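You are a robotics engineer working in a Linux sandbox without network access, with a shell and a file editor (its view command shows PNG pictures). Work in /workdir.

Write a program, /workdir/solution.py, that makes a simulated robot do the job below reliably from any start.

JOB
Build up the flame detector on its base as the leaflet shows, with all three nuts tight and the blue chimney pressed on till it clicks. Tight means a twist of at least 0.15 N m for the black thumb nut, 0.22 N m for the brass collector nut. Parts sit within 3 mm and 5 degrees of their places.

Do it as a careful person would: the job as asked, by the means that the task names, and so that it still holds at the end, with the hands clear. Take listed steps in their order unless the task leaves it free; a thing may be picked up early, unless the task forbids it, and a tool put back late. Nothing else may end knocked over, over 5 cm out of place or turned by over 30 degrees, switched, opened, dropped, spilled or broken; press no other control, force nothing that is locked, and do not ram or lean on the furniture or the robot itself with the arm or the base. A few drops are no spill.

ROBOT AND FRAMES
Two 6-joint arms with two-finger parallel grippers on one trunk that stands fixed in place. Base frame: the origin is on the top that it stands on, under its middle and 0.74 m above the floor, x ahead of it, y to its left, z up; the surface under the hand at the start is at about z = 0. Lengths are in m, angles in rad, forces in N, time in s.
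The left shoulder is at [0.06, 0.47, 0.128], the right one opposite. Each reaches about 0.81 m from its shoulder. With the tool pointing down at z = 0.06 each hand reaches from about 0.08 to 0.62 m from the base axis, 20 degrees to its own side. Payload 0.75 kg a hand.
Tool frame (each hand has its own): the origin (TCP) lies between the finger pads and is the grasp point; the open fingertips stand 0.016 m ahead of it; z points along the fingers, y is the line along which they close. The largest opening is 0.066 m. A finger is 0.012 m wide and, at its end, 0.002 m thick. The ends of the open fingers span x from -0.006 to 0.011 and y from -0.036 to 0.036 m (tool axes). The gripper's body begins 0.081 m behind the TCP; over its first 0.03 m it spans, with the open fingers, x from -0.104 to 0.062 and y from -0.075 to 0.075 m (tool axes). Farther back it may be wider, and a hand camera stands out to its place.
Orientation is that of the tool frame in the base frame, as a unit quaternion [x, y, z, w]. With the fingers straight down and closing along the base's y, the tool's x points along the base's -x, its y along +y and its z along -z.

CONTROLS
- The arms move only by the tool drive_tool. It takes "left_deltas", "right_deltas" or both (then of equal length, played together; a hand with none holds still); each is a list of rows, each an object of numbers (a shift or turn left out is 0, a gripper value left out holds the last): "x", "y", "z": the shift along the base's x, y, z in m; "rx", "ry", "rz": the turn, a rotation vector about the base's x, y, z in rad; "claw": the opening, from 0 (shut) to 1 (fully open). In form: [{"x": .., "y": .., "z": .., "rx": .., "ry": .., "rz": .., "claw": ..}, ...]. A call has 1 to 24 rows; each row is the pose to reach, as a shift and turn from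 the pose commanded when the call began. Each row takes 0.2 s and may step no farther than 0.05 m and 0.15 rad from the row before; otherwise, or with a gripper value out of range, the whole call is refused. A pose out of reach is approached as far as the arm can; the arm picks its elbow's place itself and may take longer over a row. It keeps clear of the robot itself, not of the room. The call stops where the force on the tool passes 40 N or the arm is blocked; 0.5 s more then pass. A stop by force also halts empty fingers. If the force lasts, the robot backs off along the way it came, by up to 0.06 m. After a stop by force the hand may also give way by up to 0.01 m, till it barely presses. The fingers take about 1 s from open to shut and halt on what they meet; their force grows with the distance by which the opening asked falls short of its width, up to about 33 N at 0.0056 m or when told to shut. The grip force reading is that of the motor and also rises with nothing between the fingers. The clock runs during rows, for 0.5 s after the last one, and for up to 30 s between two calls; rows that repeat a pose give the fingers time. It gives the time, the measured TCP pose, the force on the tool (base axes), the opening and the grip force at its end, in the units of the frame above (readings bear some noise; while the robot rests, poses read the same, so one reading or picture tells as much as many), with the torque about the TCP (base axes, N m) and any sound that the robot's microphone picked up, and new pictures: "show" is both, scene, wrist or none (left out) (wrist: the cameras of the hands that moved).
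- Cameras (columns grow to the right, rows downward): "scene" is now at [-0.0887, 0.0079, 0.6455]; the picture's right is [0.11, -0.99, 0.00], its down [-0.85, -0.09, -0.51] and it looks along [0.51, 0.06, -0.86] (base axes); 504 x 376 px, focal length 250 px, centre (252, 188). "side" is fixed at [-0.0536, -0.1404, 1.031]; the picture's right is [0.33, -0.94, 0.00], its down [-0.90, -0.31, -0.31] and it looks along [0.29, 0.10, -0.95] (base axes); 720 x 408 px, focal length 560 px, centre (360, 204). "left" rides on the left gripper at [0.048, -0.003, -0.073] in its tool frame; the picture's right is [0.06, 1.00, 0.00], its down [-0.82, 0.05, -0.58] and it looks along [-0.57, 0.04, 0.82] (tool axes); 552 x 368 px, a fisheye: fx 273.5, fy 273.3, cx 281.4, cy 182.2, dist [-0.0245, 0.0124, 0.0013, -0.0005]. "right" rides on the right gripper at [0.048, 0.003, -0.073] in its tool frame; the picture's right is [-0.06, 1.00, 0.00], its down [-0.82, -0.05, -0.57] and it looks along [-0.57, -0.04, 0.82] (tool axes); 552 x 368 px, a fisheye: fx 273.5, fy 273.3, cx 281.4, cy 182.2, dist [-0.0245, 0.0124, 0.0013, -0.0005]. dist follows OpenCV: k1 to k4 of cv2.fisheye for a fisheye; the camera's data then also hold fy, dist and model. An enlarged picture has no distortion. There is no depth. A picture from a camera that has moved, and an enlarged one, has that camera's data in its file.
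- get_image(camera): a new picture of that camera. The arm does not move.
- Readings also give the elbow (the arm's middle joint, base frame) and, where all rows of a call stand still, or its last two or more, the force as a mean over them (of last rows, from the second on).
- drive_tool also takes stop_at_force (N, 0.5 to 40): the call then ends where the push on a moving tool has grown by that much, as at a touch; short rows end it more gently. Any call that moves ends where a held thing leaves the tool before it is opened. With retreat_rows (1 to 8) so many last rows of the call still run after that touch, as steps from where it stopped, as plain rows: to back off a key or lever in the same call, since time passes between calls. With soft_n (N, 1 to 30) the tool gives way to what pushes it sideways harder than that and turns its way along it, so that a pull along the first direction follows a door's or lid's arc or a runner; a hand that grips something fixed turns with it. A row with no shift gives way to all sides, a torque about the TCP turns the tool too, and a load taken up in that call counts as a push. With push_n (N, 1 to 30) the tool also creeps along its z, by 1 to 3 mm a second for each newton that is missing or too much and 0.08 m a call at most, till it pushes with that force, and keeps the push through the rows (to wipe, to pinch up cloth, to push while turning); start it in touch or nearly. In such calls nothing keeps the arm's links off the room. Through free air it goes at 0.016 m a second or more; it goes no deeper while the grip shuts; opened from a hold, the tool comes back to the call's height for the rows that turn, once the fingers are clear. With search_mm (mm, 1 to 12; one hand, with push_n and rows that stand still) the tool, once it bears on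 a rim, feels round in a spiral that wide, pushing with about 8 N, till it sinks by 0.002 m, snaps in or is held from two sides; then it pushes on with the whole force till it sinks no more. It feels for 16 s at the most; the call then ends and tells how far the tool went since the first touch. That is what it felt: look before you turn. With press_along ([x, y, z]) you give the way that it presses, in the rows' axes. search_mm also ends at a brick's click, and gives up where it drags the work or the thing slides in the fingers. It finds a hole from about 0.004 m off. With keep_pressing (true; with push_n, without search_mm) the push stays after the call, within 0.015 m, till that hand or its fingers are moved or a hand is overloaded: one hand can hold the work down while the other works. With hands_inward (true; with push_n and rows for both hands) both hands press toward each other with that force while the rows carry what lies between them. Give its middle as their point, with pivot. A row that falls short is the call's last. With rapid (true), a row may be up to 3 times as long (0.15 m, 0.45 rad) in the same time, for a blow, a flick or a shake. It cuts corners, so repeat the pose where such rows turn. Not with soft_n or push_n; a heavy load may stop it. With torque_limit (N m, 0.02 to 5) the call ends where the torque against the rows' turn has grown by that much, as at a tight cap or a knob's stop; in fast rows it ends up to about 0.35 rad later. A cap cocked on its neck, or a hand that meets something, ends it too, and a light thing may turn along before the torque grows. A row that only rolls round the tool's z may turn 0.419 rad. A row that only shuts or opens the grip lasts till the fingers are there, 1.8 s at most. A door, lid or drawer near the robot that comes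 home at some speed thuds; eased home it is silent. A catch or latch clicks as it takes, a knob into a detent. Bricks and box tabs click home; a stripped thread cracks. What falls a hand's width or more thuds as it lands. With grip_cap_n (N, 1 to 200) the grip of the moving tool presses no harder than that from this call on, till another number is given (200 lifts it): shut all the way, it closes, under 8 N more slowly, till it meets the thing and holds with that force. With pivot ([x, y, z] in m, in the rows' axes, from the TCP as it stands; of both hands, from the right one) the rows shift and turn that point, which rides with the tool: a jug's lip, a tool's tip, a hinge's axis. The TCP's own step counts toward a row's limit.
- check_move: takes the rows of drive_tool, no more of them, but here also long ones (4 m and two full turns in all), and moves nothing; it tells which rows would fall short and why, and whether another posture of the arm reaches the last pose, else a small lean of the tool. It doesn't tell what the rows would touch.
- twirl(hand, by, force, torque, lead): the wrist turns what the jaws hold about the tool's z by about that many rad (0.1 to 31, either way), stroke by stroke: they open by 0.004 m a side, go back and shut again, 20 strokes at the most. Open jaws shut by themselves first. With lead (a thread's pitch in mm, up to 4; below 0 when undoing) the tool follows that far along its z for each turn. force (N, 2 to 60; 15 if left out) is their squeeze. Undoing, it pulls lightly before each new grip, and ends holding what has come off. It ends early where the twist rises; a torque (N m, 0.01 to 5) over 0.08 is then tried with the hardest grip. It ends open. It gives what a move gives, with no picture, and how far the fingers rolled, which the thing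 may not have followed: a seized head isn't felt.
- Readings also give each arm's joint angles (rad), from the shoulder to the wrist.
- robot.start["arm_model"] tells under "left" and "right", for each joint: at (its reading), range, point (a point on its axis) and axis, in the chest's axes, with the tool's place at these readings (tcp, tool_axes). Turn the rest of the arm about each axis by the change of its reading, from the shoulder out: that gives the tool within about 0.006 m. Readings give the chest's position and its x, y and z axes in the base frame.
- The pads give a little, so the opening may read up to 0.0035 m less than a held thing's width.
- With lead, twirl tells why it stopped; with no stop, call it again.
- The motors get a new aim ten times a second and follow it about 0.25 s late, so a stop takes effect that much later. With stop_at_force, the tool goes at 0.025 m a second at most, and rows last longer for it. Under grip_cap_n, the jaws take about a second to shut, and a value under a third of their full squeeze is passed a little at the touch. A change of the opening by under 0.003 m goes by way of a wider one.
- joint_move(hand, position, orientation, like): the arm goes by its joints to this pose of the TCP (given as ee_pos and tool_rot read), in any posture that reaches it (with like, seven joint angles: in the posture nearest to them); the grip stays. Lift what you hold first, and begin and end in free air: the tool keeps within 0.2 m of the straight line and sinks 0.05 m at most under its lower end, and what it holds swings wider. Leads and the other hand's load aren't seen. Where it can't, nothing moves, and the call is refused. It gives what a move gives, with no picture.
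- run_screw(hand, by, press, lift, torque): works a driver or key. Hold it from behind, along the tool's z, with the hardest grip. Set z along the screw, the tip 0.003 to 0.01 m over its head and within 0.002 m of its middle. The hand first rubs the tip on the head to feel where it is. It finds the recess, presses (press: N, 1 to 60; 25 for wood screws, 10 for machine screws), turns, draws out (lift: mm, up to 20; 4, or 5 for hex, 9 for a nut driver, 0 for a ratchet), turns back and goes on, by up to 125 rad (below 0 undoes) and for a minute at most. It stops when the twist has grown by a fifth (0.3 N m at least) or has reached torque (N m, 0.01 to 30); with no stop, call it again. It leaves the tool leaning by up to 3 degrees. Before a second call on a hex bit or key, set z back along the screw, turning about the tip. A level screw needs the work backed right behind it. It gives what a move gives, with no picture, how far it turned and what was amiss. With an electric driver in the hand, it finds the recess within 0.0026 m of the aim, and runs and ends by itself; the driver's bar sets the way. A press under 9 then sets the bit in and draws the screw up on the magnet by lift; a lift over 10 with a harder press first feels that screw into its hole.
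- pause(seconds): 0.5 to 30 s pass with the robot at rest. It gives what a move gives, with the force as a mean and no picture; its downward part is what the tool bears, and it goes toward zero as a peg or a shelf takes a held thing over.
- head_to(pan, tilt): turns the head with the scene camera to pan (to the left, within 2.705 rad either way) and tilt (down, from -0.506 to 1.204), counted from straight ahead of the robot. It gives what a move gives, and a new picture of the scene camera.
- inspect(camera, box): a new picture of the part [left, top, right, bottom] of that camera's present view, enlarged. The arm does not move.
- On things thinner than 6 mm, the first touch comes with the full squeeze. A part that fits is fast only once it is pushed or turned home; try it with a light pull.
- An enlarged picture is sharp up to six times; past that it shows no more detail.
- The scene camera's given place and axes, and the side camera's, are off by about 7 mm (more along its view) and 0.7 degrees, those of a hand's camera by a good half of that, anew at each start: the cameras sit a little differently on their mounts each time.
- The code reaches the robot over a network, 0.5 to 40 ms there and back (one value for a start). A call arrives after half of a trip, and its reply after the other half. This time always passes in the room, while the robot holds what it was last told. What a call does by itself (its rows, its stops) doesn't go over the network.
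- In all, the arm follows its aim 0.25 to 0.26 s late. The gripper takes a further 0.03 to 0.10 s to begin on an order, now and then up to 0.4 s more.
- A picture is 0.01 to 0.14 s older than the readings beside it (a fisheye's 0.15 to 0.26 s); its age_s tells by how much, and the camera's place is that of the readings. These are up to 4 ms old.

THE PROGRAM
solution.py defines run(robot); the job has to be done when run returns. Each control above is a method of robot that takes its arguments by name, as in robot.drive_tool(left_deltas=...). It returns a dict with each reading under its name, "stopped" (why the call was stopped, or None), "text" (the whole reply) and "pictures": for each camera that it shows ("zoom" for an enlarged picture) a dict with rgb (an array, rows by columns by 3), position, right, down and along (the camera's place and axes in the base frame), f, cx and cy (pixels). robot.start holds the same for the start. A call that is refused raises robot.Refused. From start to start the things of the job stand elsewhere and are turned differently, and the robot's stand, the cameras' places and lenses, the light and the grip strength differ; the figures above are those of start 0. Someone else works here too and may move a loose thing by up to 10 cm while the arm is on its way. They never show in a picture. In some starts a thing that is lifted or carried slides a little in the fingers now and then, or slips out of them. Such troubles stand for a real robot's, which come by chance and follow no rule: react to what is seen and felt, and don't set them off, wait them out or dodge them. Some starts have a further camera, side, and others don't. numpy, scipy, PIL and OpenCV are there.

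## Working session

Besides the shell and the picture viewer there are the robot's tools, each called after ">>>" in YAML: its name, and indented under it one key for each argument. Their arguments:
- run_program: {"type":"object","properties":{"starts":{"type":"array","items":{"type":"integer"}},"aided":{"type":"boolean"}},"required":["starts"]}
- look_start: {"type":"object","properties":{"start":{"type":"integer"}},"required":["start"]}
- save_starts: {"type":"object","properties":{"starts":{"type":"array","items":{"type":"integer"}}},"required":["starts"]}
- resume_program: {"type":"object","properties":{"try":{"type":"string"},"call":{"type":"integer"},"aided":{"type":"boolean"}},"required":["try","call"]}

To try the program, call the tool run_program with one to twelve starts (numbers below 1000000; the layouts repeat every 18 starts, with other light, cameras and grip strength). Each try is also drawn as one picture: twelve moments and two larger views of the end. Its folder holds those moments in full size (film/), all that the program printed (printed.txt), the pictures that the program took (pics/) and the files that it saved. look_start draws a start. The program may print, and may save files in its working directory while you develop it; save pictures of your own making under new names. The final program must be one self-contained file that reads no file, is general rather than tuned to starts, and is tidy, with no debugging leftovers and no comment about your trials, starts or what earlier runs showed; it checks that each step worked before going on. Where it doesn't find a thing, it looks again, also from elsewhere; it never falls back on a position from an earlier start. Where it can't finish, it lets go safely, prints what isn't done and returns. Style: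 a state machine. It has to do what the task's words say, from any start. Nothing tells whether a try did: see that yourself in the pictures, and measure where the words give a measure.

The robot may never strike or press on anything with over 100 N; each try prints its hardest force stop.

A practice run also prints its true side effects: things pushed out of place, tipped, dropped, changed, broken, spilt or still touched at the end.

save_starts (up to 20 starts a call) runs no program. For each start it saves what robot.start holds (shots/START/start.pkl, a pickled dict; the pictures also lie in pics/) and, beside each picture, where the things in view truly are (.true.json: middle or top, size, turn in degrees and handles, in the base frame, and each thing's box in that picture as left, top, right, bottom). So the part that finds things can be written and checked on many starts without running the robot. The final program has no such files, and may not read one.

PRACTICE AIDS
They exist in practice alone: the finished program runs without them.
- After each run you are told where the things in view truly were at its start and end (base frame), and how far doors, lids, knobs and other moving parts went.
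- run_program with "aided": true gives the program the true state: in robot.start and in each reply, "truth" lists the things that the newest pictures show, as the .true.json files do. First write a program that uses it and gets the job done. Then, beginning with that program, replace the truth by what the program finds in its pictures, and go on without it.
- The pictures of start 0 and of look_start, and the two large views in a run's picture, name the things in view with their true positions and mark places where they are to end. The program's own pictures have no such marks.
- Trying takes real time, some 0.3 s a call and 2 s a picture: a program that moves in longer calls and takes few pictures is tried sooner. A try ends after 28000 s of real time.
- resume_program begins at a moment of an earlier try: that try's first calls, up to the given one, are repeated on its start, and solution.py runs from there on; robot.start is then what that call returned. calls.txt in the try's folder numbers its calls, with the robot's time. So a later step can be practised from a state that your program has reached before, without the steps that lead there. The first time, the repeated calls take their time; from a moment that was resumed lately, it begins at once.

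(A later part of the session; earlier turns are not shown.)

```bash
cd /workdir; wc -l src/*.py dev/*.py
```

```text
   292 src/a_geometry.py
   150 src/b_parts.py
   243 src/c_vision.py
   198 src/d_arm.py
   333 src/e_plan.py
   180 src/f_scene.py
   513 src/g_job.py
    22 dev/again.py
    31 dev/aided.py
    28 dev/armerr.py
    11 dev/armerr2.py
    40 dev/armerr3.py
    19 dev/band.py
    21 dev/data.py
    46 dev/dimfit.py
    39 dev/e1.py
    36 dev/e2.py
    38 dev/e3.py
    79 dev/e4.py
   134 dev/e5.py
   110 dev/e5lib.py
    23 dev/e6.py
    70 dev/e7.py
    84 dev/hooks.py
    20 dev/lag.py
    35 dev/lagfit.py
    29 dev/lib.py
    34 dev/m_all.py
    16 dev/m_base.py
    24 dev/m_base2.py
    27 dev/m_finger.py
    43 dev/m_finger2.py
    32 dev/m_jet.py
    20 dev/m_jet2.py
    50 dev/m_parts.py
    26 dev/record.py
     9 dev/resume.py
    16 dev/scenes.py
    21 dev/t_lying.py
    19 dev/t_plan.py
    25 dev/t_scene.py
    55 dev/xlib.py
  3241 total
```

```bash
cd /workdir; cat src/a_geometry.py src/b_parts.py
```

```text
from functools import lru_cache

import cv2
import numpy as np
from scipy.ndimage import median_filter
from scipy.optimize import least_squares
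from scipy.spatial import ConvexHull
from scipy.spatial.transform import Rotation

MM = 0.001
DEG = np.pi / 180
X, Y, Z = np.eye(3)


# ---------------------------------------------------------------------------
# Poses (4 x 4 matrices)
# ---------------------------------------------------------------------------

def unit(v):
    return np.asarray(v, float) / (np.linalg.norm(v) + 1e-12)


def rot(vector):
    return Rotation.from_rotvec(np.array(vector, float)).as_matrix()


def rotvec(R):
    return Rotation.from_matrix(R).as_rotvec()


def pose(p=(0, 0, 0), R=np.eye(3)):
    T = np.eye(4)
    T[:3, :3], T[:3, 3] = R, p
    return T


def inv(T):
    return pose(-T[:3, :3].T @ T[:3, 3], T[:3, :3].T)


def apply(T, points):
    return np.asarray(points, float) @ T[:3, :3].T + T[:3, 3]


def shifted(T, shift):
    return pose(T[:3, 3] + shift, T[:3, :3])


def nudged(T, step):
    """T shifted by step[:3] and turned about its own origin by step[3:]."""
    return pose(T[:3, 3] + step[:3], rot(step[3:]) @ T[:3, :3])


def gap(T, goal):
    """The step that takes T to goal."""
    return np.r_[goal[:3, 3] - T[:3, 3], rotvec(goal[:3, :3] @ T[:3, :3].T)]


def angle(a, b):
    return np.arctan2(np.linalg.norm(np.cross(a, b)), np.dot(a, b))


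def swing(a, b):
    """The shortest rotation that turns direction a into direction b."""
    axis = np.cross(unit(a), unit(b))
    if np.linalg.norm(axis) < 1e-6:
        axis = np.cross(a, [0.6, 0.8, 0.01])
    return rot(unit(axis) * angle(a, b))


def wrap(a):
    return (a + np.pi) % (2 * np.pi) - np.pi


def heading(v):
    return np.arctan2(v[1], v[0])


def level(direction):
    return np.array([np.cos(direction), np.sin(direction), 0.0])


def about_z(a):
    return np.array([[np.cos(a), -np.sin(a), 0], [np.sin(a), np.cos(a), 0], [0, 0, 1]])


def about_y(a):
    return np.array([[np.cos(a), 0, np.sin(a)], [0, 1, 0], [-np.sin(a), 0, np.cos(a)]])


def all_round(count):
    return np.arange(count) * 2 * np.pi / count


def grid(*axes):
    return np.stack(np.meshgrid(*axes), -1).reshape(-1, len(axes)).astype(float)


def length(v):
    return float(np.linalg.norm(v))


def levelled(T, z):
    return pose([T[0, 3], T[1, 3], z], about_z(heading(T[:3, 0])))


# ---------------------------------------------------------------------------
# Solids: each gives the edges that an eye would see, what it hides and how far points are from it
# ---------------------------------------------------------------------------

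def segment(a, b, spacing):
    count = max(1, int(np.linalg.norm(b - a) / spacing))
    along = (np.arange(count)[:, None] + 0.5) / count
    return a + along * (b - a), np.tile(unit(b - a), (count, 1))


def circle(centre, radius, spacing):
    count = max(8, int(2 * np.pi * radius / spacing))
    a = (np.arange(count) + 0.5) * 2 * np.pi / count
    c, s, o = np.cos(a), np.sin(a), np.zeros(count)
    return centre + radius * np.c_[c, s, o], np.c_[-s, c, o]


def joined(pieces):
    pieces = pieces or [(np.zeros((0, 3)), np.zeros((0, 3)))]
    return np.vstack([p for p, _ in pieces]), np.vstack([d for _, d in pieces])


class Turned:
    """A solid of revolution about z. The closed outline is given as (radius, z) in mm,
    anticlockwise; a third entry marks a corner that shows no edge."""

    def __init__(self, outline):
        self.outline = np.array([corner[:2] for corner in outline], float) * MM
        self.sharp = [len(corner) == 2 and corner[0] > 0 for corner in outline]
        radius, heights = self.outline[:, 0].max(), self.outline[:, 1]
        self.corners = grid([-radius, radius], [-radius, radius], [heights.min(), heights.max()])

    def edges(self, eye, spacing):
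        pieces = [circle(z * Z, r, spacing) for (r, z), sharp in zip(self.outline, self.sharp) if sharp]
        reach, towards = np.hypot(eye[0], eye[1]), heading(eye)
        for (r0, z0), (r1, z1) in zip(self.outline, np.roll(self.outline, -1, 0)):
            if z1 - z0 < 1.5 * MM or min(r0, r1) == 0:
                continue
            radius_at_eye = r0 + (r1 - r0) * (eye[2] - z0) / (z1 - z0)
            if abs(radius_at_eye) < reach:
                for side in (-1, 1):
                    out = level(towards + side * np.arccos(radius_at_eye / reach))
                    pieces.append(segment(r0 * out + z0 * Z, r1 * out + z1 * Z, spacing))
        return joined(pieces)

    def hides(self, points, eye):
        ray = eye - points
        ray /= np.linalg.norm(ray, axis=1)[:, None]
        ray[:, 2] += 1e-9
        (r0, z0), (r1, z1) = self.outline.T, np.roll(self.outline, -1, 0).T
        px, py, pz, dx, dy, dz = [v[:, None] for v in (*points.T, *ray.T)]
        flat, near = np.abs(z1 - z0) < 1e-7, 0.35 * MM
        t = (z0[flat] - pz) / dz
        r = np.hypot(px + t * dx, py + t * dy)
        hit = ((t > near) & (r > np.minimum(r0, r1)[flat]) & (r < np.maximum(r0, r1)[flat])).any(1)
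        r0, z0, r1, z1 = r0[~flat], z0[~flat], r1[~flat], z1[~flat]
        slope = (r1 - r0) / (z1 - z0)
        here = r0 + slope * (pz - z0)
        a = dx ** 2 + dy ** 2 - (slope * dz) ** 2 + 1e-12
        b = px * dx + py * dy - here * slope * dz
        disc = b ** 2 - a * (px ** 2 + py ** 2 - here ** 2)
        for side in (-1, 1):
            t = (-b + side * np.sqrt(np.maximum(disc, 0))) / a
            z = pz + t * dz
            hit |= ((disc > 1e-12) & (t > near) & (z > np.minimum(z0, z1)) & (z < np.maximum(z0, z1))).any(1)
        return hit

    def distance(self, points):
        (r0, z0), (r1, z1) = self.outline.T, np.roll(self.outline, -1, 0).T
        rising = z1 > z0
        out = np.hypot(points[:, :1], points[:, 1:2]) - np.maximum(r0, r1)[rising]
        beyond = np.maximum(z0[rising] - points[:, 2:], points[:, 2:] - z1[rising])
        return (np.hypot(out.clip(0), beyond.clip(0)) + np.maximum(out, beyond).clip(None, 0)).min(1)


class Convex:
    """A solid bounded by planes: normals . x <= limits."""

    def crossed(self, points, rays, shrink):
        speed = rays @ self.normals.T + 1e-15
        t = (self.limits - shrink - points @ self.normals.T) / speed
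        return np.where(speed < 0, t, 0).max(1).clip(0) < np.where(speed > 0, t, 1).min(1).clip(None, 1)

    def distance(self, points):
        return (points @ self.normals.T - self.limits).max(1)


class Prism(Convex):
    """A convex polygon (anticlockwise, mm) drawn out along z, with through holes (x, y, radius)."""

    def __init__(self, corners, bottom, top, holes=(), foot_shows=True):
        self.plan = np.array(corners, float) * MM
        self.bottom, self.top, self.foot_shows = bottom * MM, top * MM, foot_shows
        self.corners = np.array([(*corner, z) for corner in self.plan for z in (self.bottom, self.top)])
        self.holes = np.array(holes, float).reshape(-1, 3) * MM
        side = np.roll(self.plan, -1, 0) - self.plan
        out = np.c_[side[:, 1], -side[:, 0], np.zeros(len(side))] / np.linalg.norm(side, axis=1)[:, None]
        self.normals = np.vstack([out, Z, -Z])
        self.limits = np.r_[(out[:, :2] * self.plan).sum(1), self.top, -self.bottom]

    def edges(self, eye, spacing):
        pieces = []
        for a, b in zip(self.plan, np.roll(self.plan, -1, 0)):
            pieces.append(segment(np.r_[a, self.top], np.r_[b, self.top], spacing))
            if self.foot_shows or eye[2] < self.bottom:
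                pieces.append(segment(np.r_[a, self.bottom], np.r_[b, self.bottom], spacing))
            if self.top - self.bottom > 3 * MM:
                pieces.append(segment(np.r_[a, self.bottom], np.r_[a, self.top], spacing))
        face = self.top if eye[2] > self.top else self.bottom
        pieces += [circle(np.array([x, y, face]), r, spacing / 2) for x, y, r in self.holes]
        return joined(pieces)

    def hides(self, points, eye):
        ray = eye - points
        hit = self.crossed(points, ray, 0.05 * MM)
        ends = [points[:, :2] + ray[:, :2] * np.maximum((z - points[:, 2:]) / (ray[:, 2:] + 1e-12), 0)
                for z in (self.bottom, self.top)]
        for x, y, r in self.holes:
            hit &= np.maximum(*[np.hypot(e[:, 0] - x, e[:, 1] - y) for e in ends]) > r + 0.02 * MM
        return hit


class Hull(Convex):
    """The convex hull of corners (mm), with the edges between the given pairs of them."""

    def __init__(self, corners, pairs=()):
        self.corners, self.pairs = np.array(corners, float) * MM, pairs
        faces = ConvexHull(self.corners).equations
        self.normals, self.limits = faces[:, :3], -faces[:, 3]

    def edges(self, eye, spacing):
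        return joined([segment(self.corners[a], self.corners[b], spacing) for a, b in self.pairs])

    def hides(self, points, eye):
        return self.crossed(points, eye - points, 0.2 * MM)


def rectangle(x0, x1, y0, y1):
    return [(x0, y0), (x1, y0), (x1, y1), (x0, y1)]


def hexagon(radius):
    return [radius * level(k * np.pi / 3)[:2] for k in range(6)]


def cylinder(radius, bottom, top):
    return Turned([(0, bottom), (radius, bottom), (radius, top), (0, top)])


class Body:
    """Solids that move together, each with its pose in the body's frame."""

    def __init__(self, *members):
        self.members = [m if isinstance(m, tuple) else (m, np.eye(4)) for m in members]
        self.corners = np.vstack([apply(T, solid.corners) for solid, T in self.members])

    def edges(self, eye, spacing):
        pieces = []
        for solid, T in self.members:
            points, directions = solid.edges(apply(inv(T), eye), spacing)
            pieces.append((apply(T, points), directions @ T[:3, :3].T))
        return joined(pieces)

    def hides(self, points, eye):
        hit = np.zeros(len(points), bool)
        for solid, T in self.members:
            back = inv(T)
            hit |= solid.hides(apply(back, points), apply(back, eye))
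        return hit

    def distance(self, points):
        return np.min([solid.distance(apply(inv(T), points)) for solid, T in self.members], axis=0)


class Screen:
    """A solid that hides what lies behind it but whose own edges are not used."""

    def __init__(self, solid):
        self.hides, self.distance, self.corners = solid.hides, solid.distance, solid.corners

    def edges(self, eye, spacing):
        return joined([])


def at(x=0.0, y=0.0, z=0.0, R=np.eye(3)):
    return pose(np.array([x, y, z]) * MM, R)


# ---------------------------------------------------------------------------
# The things of the job (mm; each stands on its origin with z up, as it is fitted)
# ---------------------------------------------------------------------------

STUDS = [(8, -48), (8, 48)]
STUD_HOLES = [(x, y, 3.75) for x, y in STUDS]
STUD = Turned([(0, 40), (3, 40), (3, 55), (2, 56), (0, 56)])
GAS_FITTING = Screen(Prism(rectangle(-43, -20, -6, 6), 16, 30))
BASE = Body(Prism(rectangle(-45, 45, -80, 80), 0, 10), Prism(rectangle(-25, 25, -60, 60), 10, 40),
            Turned([(3.3, 40, 0), (8, 40), (8, 47.6), (7.6, 48), (4.3, 48), (3.3, 47)]),
            *[(STUD, at(x, y)) for x, y in STUDS], (GAS_FITTING, at(0, 28)), (GAS_FITTING, at(0, -28)))
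BASE_FEET = 4 * MM

BOARD = Prism(rectangle(-80, 80, -110, 110), 0, 10)
HOUSING_BOARD = Body(BOARD, (cylinder(8, 10, 25), at(0, -75)), Screen(Prism(rectangle(-54, -18, -12, 88), 10, 18)))
COLLECTOR_BOARD = Body(BOARD, (cylinder(11, 10, 32), at(42, 69)))
BOARD_RIM = Body(*[Prism(rectangle(*span), 0, 10) for span in (
    (-80, -79, -110, 110), (79, 80, -110, 110), (-80, 80, -110, -109), (-80, 80, 109, 110))])
BOARD_LABEL = Prism(rectangle(-79, -61, -80, 48), 9, 10)

POLE = Body(cylinder(55, 0, 6), cylinder(44, 0, 30), (cylinder(28, 0, 560), at(R=about_y(-15 * DEG))))
FOOT_PLATE = [107 * level(a + np.pi / 8)[:2] for a in all_round(8)]
ARM_FOOT = Body(Prism(FOOT_PLATE, 0, 7), Turned([(0, 7), (80, 7), (80, 17), (60, 30), (60, 170), (0, 170)]),
                Prism(rectangle(-260, -60, -62, 62), 0, 60))


# Colours, as ranges of the logarithms of brightness (against the picture's usual), of red to green and of green to blue.
RED = (-9, 9), (0.4, 9), (-9, 9)
YELLOW = (-9, 9), (-9, 0.4), (0.35, 9)
BLUE = (-9, 9), (-9, -0.2), (-9, -0.28)
BLACK = (-9, -0.2), (-0.25, 0.35), (-0.25, 0.35)
WHITE = (0.22, 9), (-0.15, 0.15), (-0.2, 0.2)
STEEL = (-9, 9), (-0.3, 0.3), (-0.3, 0.3)


class Kind:
    """A sort of part. The fingers take it where it is width wide, at the height grip_at, with their tips one of the
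    depths past that point and the point this far aside of the tool's axis. Flats are the headings of its flat sides."""

    def __init__(self, name, colour, body, width, grip_at, depths, aside=2, flats=(), keyed=False, two_ended=False):
        self.name, self.colour, self.body = name, colour, body
        self.flats, self.keyed, self.two_ended = np.array(flats), keyed, two_ended
        self.width, self.aside, self.depths = width * MM, aside * MM, np.array(depths) * MM
        self.waist = grip_at * MM * Z
        self.points = body.edges(-np.ones(3), 4 * MM)[0]
        low, high = self.points.min(0), self.points.max(0)
        self.middle, self.radius = (low + high) / 2, length(high - low) / 2
        self.end_over_end = pose(2 * self.middle[2] * Z, np.diag([1.0, -1.0, -1.0]))

    def off_flat(self, direction):
        """The turn from this heading to the nearest flat side."""
        return min(wrap(self.flats - direction), key=abs, default=0.0)

    def upright(self, T):
        """The same pose, with the upper end of a two-ended part called its top."""
        return T @ self.end_over_end if self.two_ended and T[2, 2] < -0.3 else T

    def spins(self, T):
        """The pose turned about the part's axis in the ways that look different, for a part with a hexagon."""
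        return [T @ pose(R=about_z(a)) for a in np.array([0, -10, 10, -20, 20, 30]) * DEG][:6 if self is JET else 1]

    def posed(self, middle, tilt, direction, spin=0.0):
        """The pose with its middle here and its axis tilted towards the direction."""
        R = about_z(direction) @ about_y(tilt) @ about_z(spin)
        return pose(middle - R @ self.middle, R)

    def ways_to_lie(self, middle, count):
        """Poses in which the part may have come to rest: on an end, on its side, or leaning on an edge."""
        if self.keyed:
            return [self.posed(middle, tilt, direction) for direction in all_round(3 * count)
                    for tilt in ((0,) if self.two_ended else (0, 105 * DEG, -105 * DEG))]
        ends = [self.posed(middle, tilt, 0) for tilt in ((0,) if self.two_ended else (0, np.pi))]
        tilts = (40, 90) if self.two_ended else (25, 55, 82, 98)
        return [U for T in ends for U in self.spins(T)] + [
            self.posed(middle, tilt * DEG, direction, np.pi / 2) for tilt in tilts for direction in all_round(count)]


JET = Kind("flame jet", STEEL, Body(
    Turned([(0, 0.8), (3, 0.8), (3, 20, 0), (0, 20)]), Prism(hexagon(5.54), 20, 31),
    Hull([(*corner, z) for z, radius in ((31, 5.54), (31.5, 5)) for corner in hexagon(radius)],
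         [(6 + k, 6 + (k + 1) % 6) for k in range(6)]),
    Turned([(0, 31), (2, 31.5), (1.2, 36, 0), (1.2, 40), (0, 40)])),
    width=10, grip_at=27, depths=(5, 3), flats=all_round(6) + np.pi / 6)
GASKET = Kind("red gasket", RED, Body(
    Prism(rectangle(-23, 23, -58, 58), 0, 2, STUD_HOLES + [(0, 0, 8.75)], foot_shows=False)),
    width=46, grip_at=1, depths=(4, 1), flats=(0, np.pi), keyed=True, two_ended=True)
HOUSING = Kind("detector housing", STEEL, Body(
    Prism(rectangle(-23, 23, -58, 58), 0, 5, STUD_HOLES),
    Turned([(9.5, 5, 0), (15, 5), (15, 51), (14, 52), (11.8, 52), (11.2, 51.2), (11.2, 46), (9.5, 46)]),
    Screen(Prism(rectangle(-32, -12, -5, 5), 17, 30))),
    width=30, grip_at=42, depths=(8, 5), keyed=True)
THUMB_NUT = Kind("black thumb nut", BLACK, Body(
    Turned([(3, 0), (7, 0), (7, 4, 0), (10.9, 4), (10.9, 13.5, 0), (10.43, 14), (4.3, 14), (3.05, 14)])),
    width=21.6, grip_at=9.5, depths=(4,), aside=0)
INSULATOR = Kind("white insulator", WHITE, Body(
    Turned([(7.1, 0), (10.4, 0), (10.8, 0.4), (10.8, 11.6), (10.4, 12), (7.1, 12), (6.3, 11.2), (6.3, 0.8)])),
    width=21.6, grip_at=8.5, depths=(3,), two_ended=True)
TUBE = Kind("collector tube", STEEL, Body(
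    Turned([(4.8, 0, 0), (6, 0.6), (6, 37.5, 0), (10.5, 37.5), (10.5, 39.5), (6, 39.5), (6, 64.2), (5.4, 65),
            (4.8, 65)])),
    width=12, grip_at=52, depths=(8, 4))
BRASS_NUT = Kind("brass collector nut", YELLOW, Body(
    Turned([(15.4, 0), (18, 0), (18, 14.5, 0), (18.9, 14.6), (18.9, 33.5, 0), (18, 34), (7.2, 34), (7.2, 30),
            (15.4, 30, 0)])),
    width=38, grip_at=25, depths=(7,), aside=0)
CHIMNEY = Kind("blue chimney", BLUE, Body(
    Turned([(6.3, 0), (12, 0), (12, 4), (10, 6), (10, 27.5), (9.5, 28), (6.3, 28)])),
    width=20, grip_at=17, depths=(7, 4))


class Step:
    """A step of the leaflet. Heights over the base: of the part's seat, of where it may be let go, of where it meets
    its mate (the part of an earlier step, or the base) and of where it is clear of all that stands beneath it.
    A twist or a click makes it fast."""

    def __init__(self, kind, seat, let_go, entry, clear=0, mate=None, place=(0, 0), twist=0.0, clicks=False):
        self.kind, self.mate, self.twist, self.clicks = kind, mate, twist, clicks
        self.seat, self.let_go, self.entry, self.clear = at(*place, seat), let_go * MM, entry * MM, max(clear, entry) * MM

    def raised(self, z):
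        return pose([*self.seat[:2, 3], z])


STEPS = [Step(JET, 28, 30, 48),
         Step(GASKET, 40, 45, 56, clear=68),
         Step(HOUSING, 42, 42, 56, clear=68),
         Step(THUMB_NUT, 47, 53, 56, place=STUDS[0], twist=0.15),
         Step(THUMB_NUT, 47, 53, 56, place=STUDS[1], twist=0.15),
         Step(INSULATOR, 88, 90, 94, mate=2),
         Step(TUBE, 62.5, 63, 100, mate=5),
         Step(INSULATOR, 102, 103, 127.5, mate=6),
         Step(BRASS_NUT, 84, 91, 97.5, clear=127.5, mate=2, twist=0.22),
         Step(CHIMNEY, 118, 120, 127.5, mate=6, clicks=True)]


class Thing:
    """A part and where it is; one that is caught on the assembly need not lie on anything."""

    def __init__(self, kind, T, caught=False):
        self.kind, self.T, self.caught = kind, T, caught

    @property
    def middle(self):
        return apply(self.T, self.kind.middle)

    @property
    def points(self):
        return apply(self.T, self.kind.points)
```

```bash
cd /workdir; cat src/c_vision.py src/d_arm.py
```

```text
# ---------------------------------------------------------------------------
# Fitting solids to the edges in a picture
# ---------------------------------------------------------------------------

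FAINT, SHARP = 0.07, 0.12
EDGE_NOISE = 1.5


def camera_pose(picture):
    axes = np.column_stack([picture["right"], picture["down"], picture["along"]])
    return pose(picture["position"], Rotation.from_matrix(axes).as_matrix())


class View:
    """An enlarged (pinhole) picture with the pose of its camera."""

    def __init__(self, picture, T):
        self.T, self.f, self.rgb = T, picture["f"], picture["rgb"]
        self.centre = np.array([picture["cx"], picture["cy"]]) - 0.5
        self.size = np.array(self.rgb.shape[1::-1])
        self.light = np.log(self.rgb.astype(np.float32) + 30)
        self.cache = {}

    @property
    def eye(self):
        return self.T[:3, 3]

    def project(self, points):
        local = apply(inv(self.T), points)
        return self.centre + self.f * local[..., :2] / np.maximum(local[..., 2:], 1e-3)

    def ray(self, pixel):
        return self.T[:3, :3] @ np.r_[(np.asarray(pixel) - self.centre) / self.f, 1]

    def depth(self, point):
        return (point - self.eye) @ self.T[:3, 2]

    def on_level(self, pixel, z):
        ray = self.ray(pixel)
        return self.eye + ray * (z - self.eye[2]) / ray[2]

    def coloured(self, colour):
        """Where the picture has this colour."""
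        if "tones" not in self.cache:
            red, green, blue = cv2.split(cv2.blur(self.light, (3, 3)))
            brightness = (red + green + blue) / 3
            self.cache["tones"] = np.dstack([brightness - np.median(brightness), red - green, green - blue])
        return cv2.inRange(self.cache["tones"], *np.transpose(colour).astype(float)) > 0

    def covered(self, body, T, grow=0):
        """Where the body stands in the picture, grown by so many pixels."""
        eye, mask = apply(inv(T), self.eye), np.zeros(self.size[::-1], np.uint8)
        pixels = self.project(apply(T, body.corners))
        low, high = np.clip([pixels.min(0) - 3, pixels.max(0) + 3], 0, self.size).astype(int)
        if (high - low).min() > 2:
            count = np.minimum((high - low) // 2, 110)
            spots = grid(*[low[k] - 0.5 + (np.arange(count[k]) + 0.5) * (high - low)[k] / count[k] for k in (0, 1)])
            rays = np.c_[(spots - self.centre) / self.f, np.ones(len(spots))]
            hit = body.hides(apply(inv(T) @ self.T, 1.2 * rays), eye).reshape(count[::-1])
            mask[low[1]:high[1], low[0]:high[0]] = cv2.resize(hit.astype(np.uint8), tuple(high - low))
        return cv2.dilate(mask, np.ones((2 * grow + 1,) * 2)) > 0

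    def slopes(self, blur):
        """Brightness slopes along columns and rows, scaled so that a step reads as its height."""
        if blur not in self.cache:
            soft = cv2.GaussianBlur(self.light, (0, 0), blur)
            scale = np.hypot(blur, 1.0) * 2.5 / 8
            self.cache[blur] = [cv2.Sobel(soft, cv2.CV_32F, *d, scale=scale) for d in ((1, 0), (0, 1))]
        return self.cache[blur]

    def sharp(self):
        gx, gy = self.slopes(0.8)
        return (gx * gx + gy * gy).mean(2) > SHARP ** 2

    def directions(self, shrink):
        """Edge directions as doubled angles, near unit length on any clear edge."""
        if ("directions", shrink) not in self.cache:
            gx, gy = self.slopes(max(0.8, 0.45 * shrink))
            field = np.dstack([(gx * gx - gy * gy).mean(2), (2 * gx * gy).mean(2)])
            field /= (gx * gx + gy * gy).mean(2)[..., None] + FAINT ** 2
            if shrink > 1:
                rows, columns = self.size[::-1] // shrink * shrink
                field = cv2.resize(field[:rows, :columns], None, fx=1 / shrink, fy=1 / shrink,
                                   interpolation=cv2.INTER_AREA)
            self.cache["directions", shrink] = field
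        return self.cache["directions", shrink]


def outline(view, body, T, screens=(), step=5.0, clip=True):
    """The body's visible edge points: their places, pixels and normals in the picture."""
    eye = apply(inv(T), view.eye)
    points, directions = body.edges(eye, step * max(view.depth(T[:3, 3]), 0.03) / view.f)
    seen = ~body.hides(points, eye)
    points, directions = apply(T, points[seen]), directions[seen] @ T[:3, :3].T
    pixels = view.project(points)
    along = view.project(points + 1e-5 * directions) - pixels
    stretch = np.linalg.norm(along, axis=1)
    seen = stretch > 0.15 * 1e-5 * view.f / view.depth(T[:3, 3])
    if clip:
        seen &= ((pixels > 2) & (pixels < view.size - 3)).all(1)
    for other, U in screens:
        back = inv(U)
        seen &= ~other.hides(apply(back, points), apply(back, view.eye))
    normals = np.c_[along[:, 1], -along[:, 0]][seen] / stretch[seen, None]
    return points[seen], pixels[seen], normals


def sample(image, pixels):
    pixels = pixels.astype(np.float32)
    return cv2.remap(image, pixels[..., 0], pixels[..., 1], cv2.INTER_LINEAR, borderMode=cv2.BORDER_REPLICATE)


def nearest_edges(view, pixels, normals, reach):
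    """Along each normal, the offset (px) of the most likely edge, and how clear it is (0 to 1)."""
    stride = 0.5 if reach <= 3 else 1.0
    offsets = np.arange(-reach - stride, reach + 1.5 * stride, stride)
    spots = pixels[:, None] + offsets[None, :, None] * normals[:, None]
    gx, gy = [sample(g, spots) for g in view.slopes(0.8 if reach <= 4 else 1.5)]
    nx, ny = normals[:, None, None, 0], normals[:, None, None, 1]
    across, along = ((gx * nx + gy * ny) ** 2).mean(2), ((gy * nx - gx * ny) ** 2).mean(2)
    clear = np.maximum(across - 3 * along, 0) / (across + FAINT ** 2)
    height = np.sqrt(across)
    before, middle, after = height[:, :-2], height[:, 1:-1], height[:, 2:]
    merit = ((middle >= before) & (middle > after)) * clear[:, 1:-1] * middle ** 0.25
    merit *= np.exp(-0.5 * (offsets[1:-1] / (0.6 * reach)) ** 2)
    pick = np.arange(len(pixels)), merit.argmax(1)
    bend = np.minimum(before[pick] - 2 * middle[pick] + after[pick], -1e-6)
    offset = offsets[1:-1][pick[1]] + stride * np.clip(0.5 * (before[pick] - after[pick]) / bend, -0.5, 0.5)
    return offset, clear[:, 1:-1][pick] * (merit[pick] > 0)


def pixel_shifts(view, points, normals):
    """How far each edge point's pixel moves along its normal as the point moves (px per m)."""
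    local = apply(inv(view.T), points)
    slope = np.c_[normals, -(normals * local[:, :2]).sum(1) / local[:, 2]] * (view.f / local[:, 2:])
    return slope @ view.T[:3, :3].T


class Fit:
    """A pose and the share of the body's outline that was found there."""

    def __init__(self, T, support=0.0):
        self.T, self.support = T, support


class Belief:
    """How far a body may be from its expected pose: standard deviations, along these axes, of the place of one of
    its points and of its turn."""

    def __init__(self, shift, turn, axes=np.eye(3), point=np.zeros(3)):
        self.point = point
        self.scale = np.kron(np.eye(2), axes.T) / np.r_[np.broadcast_to(shift, 3), np.broadcast_to(turn, 3)][:, None]

    def stiffness(self, T):
        lever = np.block([[np.eye(3), np.cross(T[:3, :3] @ self.point, np.eye(3))], [np.zeros((3, 3)), np.eye(3)]])
        return lever.T @ self.scale.T @ self.scale @ lever


def fit(views, body, T, belief, screens=(), reaches=(10, 6, 4, 3, 2, 2), expected=None):
    """Draws the body's pose onto the edges in the views, held to the expected pose by the belief."""
    expected = T if expected is None else expected
    stiffness, support = belief.stiffness(expected), 0.0
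    for reach in reaches:
        rows, offsets, weights = [], [], []
        for view in views:
            points, pixels, normals = outline(view, body, T, screens)
            if len(points):
                offset, clear = nearest_edges(view, pixels, normals, reach)
                shifts = pixel_shifts(view, points, normals)
                rows.append(np.c_[shifts, np.cross(points - T[:3, 3], shifts)])
                offsets.append(offset)
                weights.append(clear)
        if sum(map(len, rows)) < 12:
            return Fit(T)
        J, offset, clear = np.vstack(rows), np.concatenate(offsets), np.concatenate(weights)
        step, pull = np.zeros(6), stiffness @ gap(T, expected)
        for scale in np.array([1, 0.5, 0.3, 0.3]) * reach:
            weight = clear / (1 + ((offset - J @ step) / scale) ** 2) ** 2 / (EDGE_NOISE * max(1, reach / 4)) ** 2
            step = np.linalg.solve(J.T @ (weight[:, None] * J) + stiffness, J.T @ (weight * offset) + pull)
        T = nudged(T, step)
        support = np.mean(clear * np.exp(-0.5 * (offset - J @ step) ** 2))
    return Fit(T, support)


def firmness(view, body, T, screens=()):
    """The support that the body's outline has in its weakest direction: straight edges alone give little."""
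    _, pixels, normals = outline(view, body, T, screens, 2.5)
    if len(pixels) < 12:
        return 0.0
    offset, clear = nearest_edges(view, pixels, normals, 2)
    facing = (normals @ np.array([level(a / 2)[:2] for a in all_round(8)]).T) ** 4
    return ((clear * np.exp(-0.5 * offset ** 2)) @ facing / (facing.sum(0) + 1)).min()


def best(fits):
    return max(fits, key=lambda found: found.support)


def slide(view, body, T, radius, screens=(), peaks=1):
    """Slides the body's outline over the picture, up to radius (m) sideways.
    Gives the best places as (score, pose)."""
    _, pixels, normals = outline(view, body, T, screens, clip=False)
    if len(pixels) < 12:
        return []
    depth = view.depth(T[:3, 3])
    shrink = int(np.clip(np.ptp(pixels, axis=0).max() / 45, 1, 6))
    field = view.directions(shrink)
    reach = int(radius * view.f / depth / shrink) + 1
    cells = np.round((pixels + 0.5) / shrink - 0.5).astype(int)
    low, high = cells.min(0), cells.max(0) + 1
    if (high - low).max() > 600:
        return []
    stencil = np.zeros((*(high - low)[::-1], 2), np.float32)
    doubled = np.c_[normals[:, 0] ** 2 - normals[:, 1] ** 2, 2 * normals[:, 0] * normals[:, 1]]
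    np.add.at(stencil, (cells[:, 1] - low[1], cells[:, 0] - low[0]), doubled / len(cells))
    window = cv2.warpAffine(field, np.c_[np.eye(2), reach - low], tuple(high - low + 2 * reach),
                            flags=cv2.INTER_NEAREST)
    scores = cv2.matchTemplate(window, stencil, cv2.TM_CCORR)
    found = []
    for _ in range(peaks):
        _, score, _, place = cv2.minMaxLoc(scores)
        cv2.circle(scores, place, max(3, int((high - low).min() / 5)), -1, -1)
        pixel = view.project(T[:3, 3]) + (np.array(place) - reach) * shrink
        ray, old = view.ray(pixel), T[:3, 3] - view.eye
        found.append((score, pose(view.eye + unit(ray) * np.linalg.norm(old), T[:3, :3])))
    return found


def locate(view, body, guesses, radius, belief, screens=(), peaks=2, keep=5, adjust=lambda T: T):
    """Finds a body from rough guesses of its pose: slides each, then fits the best few."""
    hits = sorted((hit for T in guesses for hit in slide(view, body, T, radius, screens, peaks)),
                  key=lambda hit: -hit[0])
    fits = []
    for start in [adjust(T) for _, T in hits[:keep]]:
        rough = fit([view], body, start, belief, screens, (12, 8, 6, 4, 3))
        fits.append(fit([view], body, rough.T, belief, screens, (3, 2, 2), start))
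    return best(fits + [Fit(guesses[0])])


def nearer_and_farther(view, T, shares=(0.93, 1.0, 1.07)):
    return [pose(view.eye + share * (T[:3, 3] - view.eye), T[:3, :3]) for share in shares]


# ---------------------------------------------------------------------------
# An arm with its gripper and hand camera
# ---------------------------------------------------------------------------

FULL_OPENING = 66 * MM
FINGERTIP = 16 * MM
DOWN = np.diag([-1.0, 1.0, -1.0])
ROW_NAMES = ("x", "y", "z", "rx", "ry", "rz")
JOINT_RANGES = np.array([(-2.9, 2.9), (-1.5, 1.35), (0.4, 2.75), (-1.7, 1.7), (0.25, 2.1), (-2.9, 2.9)])
JOINT_PLAY = np.array([0.022, 0.045, 0.025, 0.025, 0.025, 0.03])
SLACK = 15 * MM
STRIDE = 30 * MM

# Sections of a finger in the tool frame (mm): z, least and greatest x, inner and outer y from the pad.
FINGER = np.array([(16, -1.6, 8.4, 0, 1.6), (-10, -10.8, 13.5, 2.5, 13.3), (-50, -25, 22, 6, 32), (-81, -25, 22, 6, 32)])


def fingers(opening):
    """Both fingers in the tool frame: their ends with edges, the rest as a screen."""
    solids = []
    for side in (-1, 1):
        end, middle, root = [[(x, side * (y + opening / 2 / MM), z) for y in (y0, y1) for x in (x1, x0)]
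                             for z, x0, x1, y0, y1 in FINGER[:3]]
        solids += [Hull(end + middle, [(0, 1), (0, 2), (1, 5), (2, 6)]), Hull(middle + root)]
    return Body(*solids)


@lru_cache(None)
def hand_points(opening):
    """Points on the gripper's outside, in the tool frame."""
    points = [grid(np.linspace(-104, 62, 12), np.linspace(-75, 75, 11), [-81]),
              grid(np.linspace(-104, 62, 7), np.linspace(-75, 75, 7), [-115]),
              grid([35, 48, 62], [-20, 0, 20], [-68]), grid([-45, 0, 45], [-45, 0, 45], [-150, -200])]
    for z in (16, 13, 10, 6, 2, -3, -10, -18, -28, -39, -52, -66):
        x0, x1, y0, y1 = [np.interp(-z, -FINGER[:, 0], FINGER[:, k]) for k in range(1, 5)]
        across = np.linspace(y0, y1, 3) + opening / 2 / MM
        points.append(grid(np.linspace(x0, x1, 5), np.r_[across, -across], [z]))
    return np.vstack(points) * MM


class Setback(Exception):
    """A step cannot go on as it was begun."""


class Arm:
    """Poses are those of the true tool: the joint readings corrected by the estimated offsets."""

    def __init__(self, robot, side):
        self.robot, self.side = robot, side
        model = robot.start["arm_model"][side]
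        shoulder, elbow, wrist, tcp = np.array([model["point"][k] for k in (1, 3, 5)] + [model["tcp"]])
        self.shoulder = shoulder + robot.start["chest position"]
        self.lengths = np.linalg.norm([elbow - shoulder, wrist - elbow, tcp - wrist], axis=1)
        self.offsets, self.clicked = np.zeros(6), False
        self.note(robot.start)
        self.lens = robot.start["pictures"][side]
        self.mount = inv(self.tool) @ camera_pose(self.lens)

    def forward(self, q):
        upper, fore = about_z(q[0]) @ about_y(q[1]), about_z(q[0]) @ about_y(q[1] + q[2])
        R = fore @ about_z(q[3]) @ about_y(q[4]) @ about_z(q[5])
        return pose(self.shoulder + np.array([upper[:, 2], fore[:, 2], R[:, 2]]).T @ self.lengths, R)

    def joints(self, T):
        upper, fore, hand = self.lengths
        w = T[:3, 3] - hand * T[:3, 2] - self.shoulder
        bend = np.arccos(min(1, (w @ w - upper ** 2 - fore ** 2) / (2 * upper * fore)))
        lean = np.arctan2(np.hypot(w[0], w[1]), w[2]) - np.arctan2(fore * np.sin(bend), upper + fore * np.cos(bend))
        R = (about_z(heading(w)) @ about_y(lean + bend)).T @ T[:3, :3]
        return np.array([heading(w), lean, bend, heading(R[:, 2]), np.arctan2(np.hypot(R[0, 2], R[1, 2]), R[2, 2]),
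                         np.arctan2(R[2, 1], -R[2, 0])])

    def leeway(self, q):
        """How far (rad) this posture keeps the joints from the ends of their useful ranges."""
        return min((q - self.offsets - JOINT_RANGES[:, 0]).min(), (JOINT_RANGES[:, 1] - q + self.offsets).min())

    def outward(self, point):
        return heading(point - self.shoulder)

    def note(self, reply):
        def reading(name):
            return reply[f"{self.side}_{name}"]
        self.q = self.joints(pose(reading("ee_pos"), Rotation.from_quat(reading("tool_rot")).as_matrix()))
        self.opening, self.squeeze = reading("grip_width"), reading("grip_force")
        self.force, self.torque = np.array(reading("contact_force")), np.array(reading("ft_torque"))

    @property
    def tool(self):
        return self.forward(self.q + self.offsets)

    def drive(self, steps, openings=None, **options):
        """One call of rows: steps from the present pose, with one opening for all or one for each."""
        rows = [dict(zip(ROW_NAMES, map(float, step))) for step in steps]
        if openings is not None:
            claws = np.broadcast_to(np.clip(np.array(openings) / FULL_OPENING, 0, 1), len(rows))
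            rows = [dict(row, claw=float(claw)) for row, claw in zip(rows, claws)]
        reply = self.robot.drive_tool(**{f"{self.side}_deltas": rows}, **options)
        self.note(reply)
        self.clicked |= "click" in reply["text"]
        if reply["stopped"] and "left the tool" in reply["stopped"]:
            raise Setback("the part slipped out of the fingers")
        return reply

    def line(self, start, goal, pace=STRIDE):
        """Postures along a straight line, with the wrist turning the way its joints allow."""
        q0, q1, shift = self.joints(start), self.joints(goal), (goal - start)[:3, 3]
        count = int(length(shift) / pace) + 1
        while True:
            poses = [pose(start[:3, 3] + share * shift, self.forward(q0 + share * (q1 - q0))[:3, :3])
                     for share in np.linspace(0, 1, count + 1)]
            if max(length(gap(a, b)[3:]) for a, b in zip(poses, poses[1:])) < 0.12:
                return [self.joints(T) for T in poses[1:]]
            count += 1 + count // 5

    def through(self, poses):
        """Postures from here through these poses, with a short rest at each."""
        postures = []
        for start, goal in zip([self.tool, *poses], poses):
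            postures += self.line(start, goal) + [self.joints(goal)]
        return postures

    def play(self, postures, opening=None):
        """Moves through free air along these postures, in as many calls as it takes."""
        while postures:
            count = len(postures) % 22 or 22
            batch = self.line(self.tool, self.forward(postures[0]), 45 * MM) + postures[1:count]
            origin, postures = self.forward(self.q), batch[24:] + postures[count:]
            reply = self.drive([gap(origin, self.forward(q - self.offsets)) for q in batch[:24]], opening)
            if reply["stopped"]:
                raise Setback(f"the {self.side} arm was stopped on its way")

    def run_up(self, goal):
        """The joint offsets from which every joint meets the goal as it will go on moving on the way down."""
        onward = self.joints(shifted(goal, -2 * MM * Z)) - self.joints(goal)
        moves = np.abs(onward) > 2e-4
        return -np.where(moves, np.sign(onward), 0.8) * np.maximum(np.abs(onward) * 8, JOINT_PLAY)

    def approach(self, goal, via=(), straight=0.0, opening=None):
        """Comes down to the goal, the last stretch straight, with the friction and play of all joints taken up."""
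        above = shifted(goal, straight * Z)
        q, back = self.joints(above), self.run_up(above)
        if straight and not via:
            via = [shifted(self.tool, (straight + SLACK) * Z)]
        postures = self.through([*via, self.forward(q + back)]) + [q + share * back for share in (0.7, 0.4, 0.15)]
        self.play(postures + self.line(above, goal, 8 * MM) + [self.joints(goal)] * 2, opening)

    def settle(self, goal, within, tries, straight=0.0, point=np.zeros(3)):
        """Repeats the approach until this point of the tool rests at its goal; each try allows a little more."""
        for attempt in range(tries):
            miss = apply(goal, point) - apply(self.tool, point)
            if length(miss[:2]) < within * (1 + 0.1 * attempt) and abs(miss[2]) < 2.5 * MM \
                    and length(gap(self.tool, goal)[3:]) < 1.2 * DEG:
                return
            self.approach(goal, straight=straight)

    def push(self, shift, force):
        """Moves straight on by this shift, or until the hand meets this force."""
        count = int(np.clip(length(shift) / MM, 2, 22))
        steps = [np.r_[shift * min(k, count) / count, 0, 0, 0] for k in range(1, count + 2)]
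        return self.drive(steps, stop_at_force=force)

    def rise(self, height, way=Z):
        count = int((height + SLACK) / (12 * MM)) + 1
        self.drive([np.r_[way * (height + SLACK) * k / count, 0, 0, 0] for k in range(1, count + 1)])

    def grip(self, opening, force=200):
        self.drive(np.zeros((2, 6)), opening, grip_cap_n=force)

    def look(self, points, margin):
        """An enlarged picture of the hand camera round these points."""
        camera = self.tool @ self.mount
        local = apply(inv(camera), points)
        off_axis = np.arctan2(np.hypot(local[:, 0], local[:, 1]), local[:, 2])
        bent = off_axis * np.polyval([*self.lens["dist"][::-1], 1], off_axis ** 2)
        pixels = self.lens["f"] * (bent / np.hypot(local[:, 0], local[:, 1]))[:, None] * local[:, :2]
        pixels += self.lens["cx"], self.lens["cy"]
        margin *= self.lens["f"] / np.linalg.norm(local, axis=1).mean()
        size = np.array(self.lens["rgb"].shape[1::-1])
        low, high = np.clip(pixels.min(0) - margin, 0, size), np.clip(pixels.max(0) + margin, 0, size)
        half = np.clip((high - low) / 2, 35, 180)
        centre = np.clip((low + high) / 2, half, size - half)
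        reply = self.robot.inspect(camera=self.side, box=[int(v) for v in (*(centre - half), *(centre + half))])
        return View(reply["pictures"]["zoom"], camera)

    def hand(self, opening=None):
        return fingers(self.opening if opening is None else opening), self.tool

    def find_fingers(self):
        """Corrects the camera's place on the hand by where it sees the fingertips."""
        body, T = self.hand()
        view = self.look(apply(T, grid([-0.02, 0.015], [-0.6 * self.opening, 0.6 * self.opening], [0.01])), 8 * MM)
        found = locate(view, body, nearer_and_farther(view, T, (0.9, 0.95, 1, 1.05, 1.1)), 14 * MM,
                       Belief(6 * MM, 0.1 * DEG), peaks=1)
        if found.support > 0.6:
            self.mount = inv(found.T) @ view.T
        return found.support > 0.6
```

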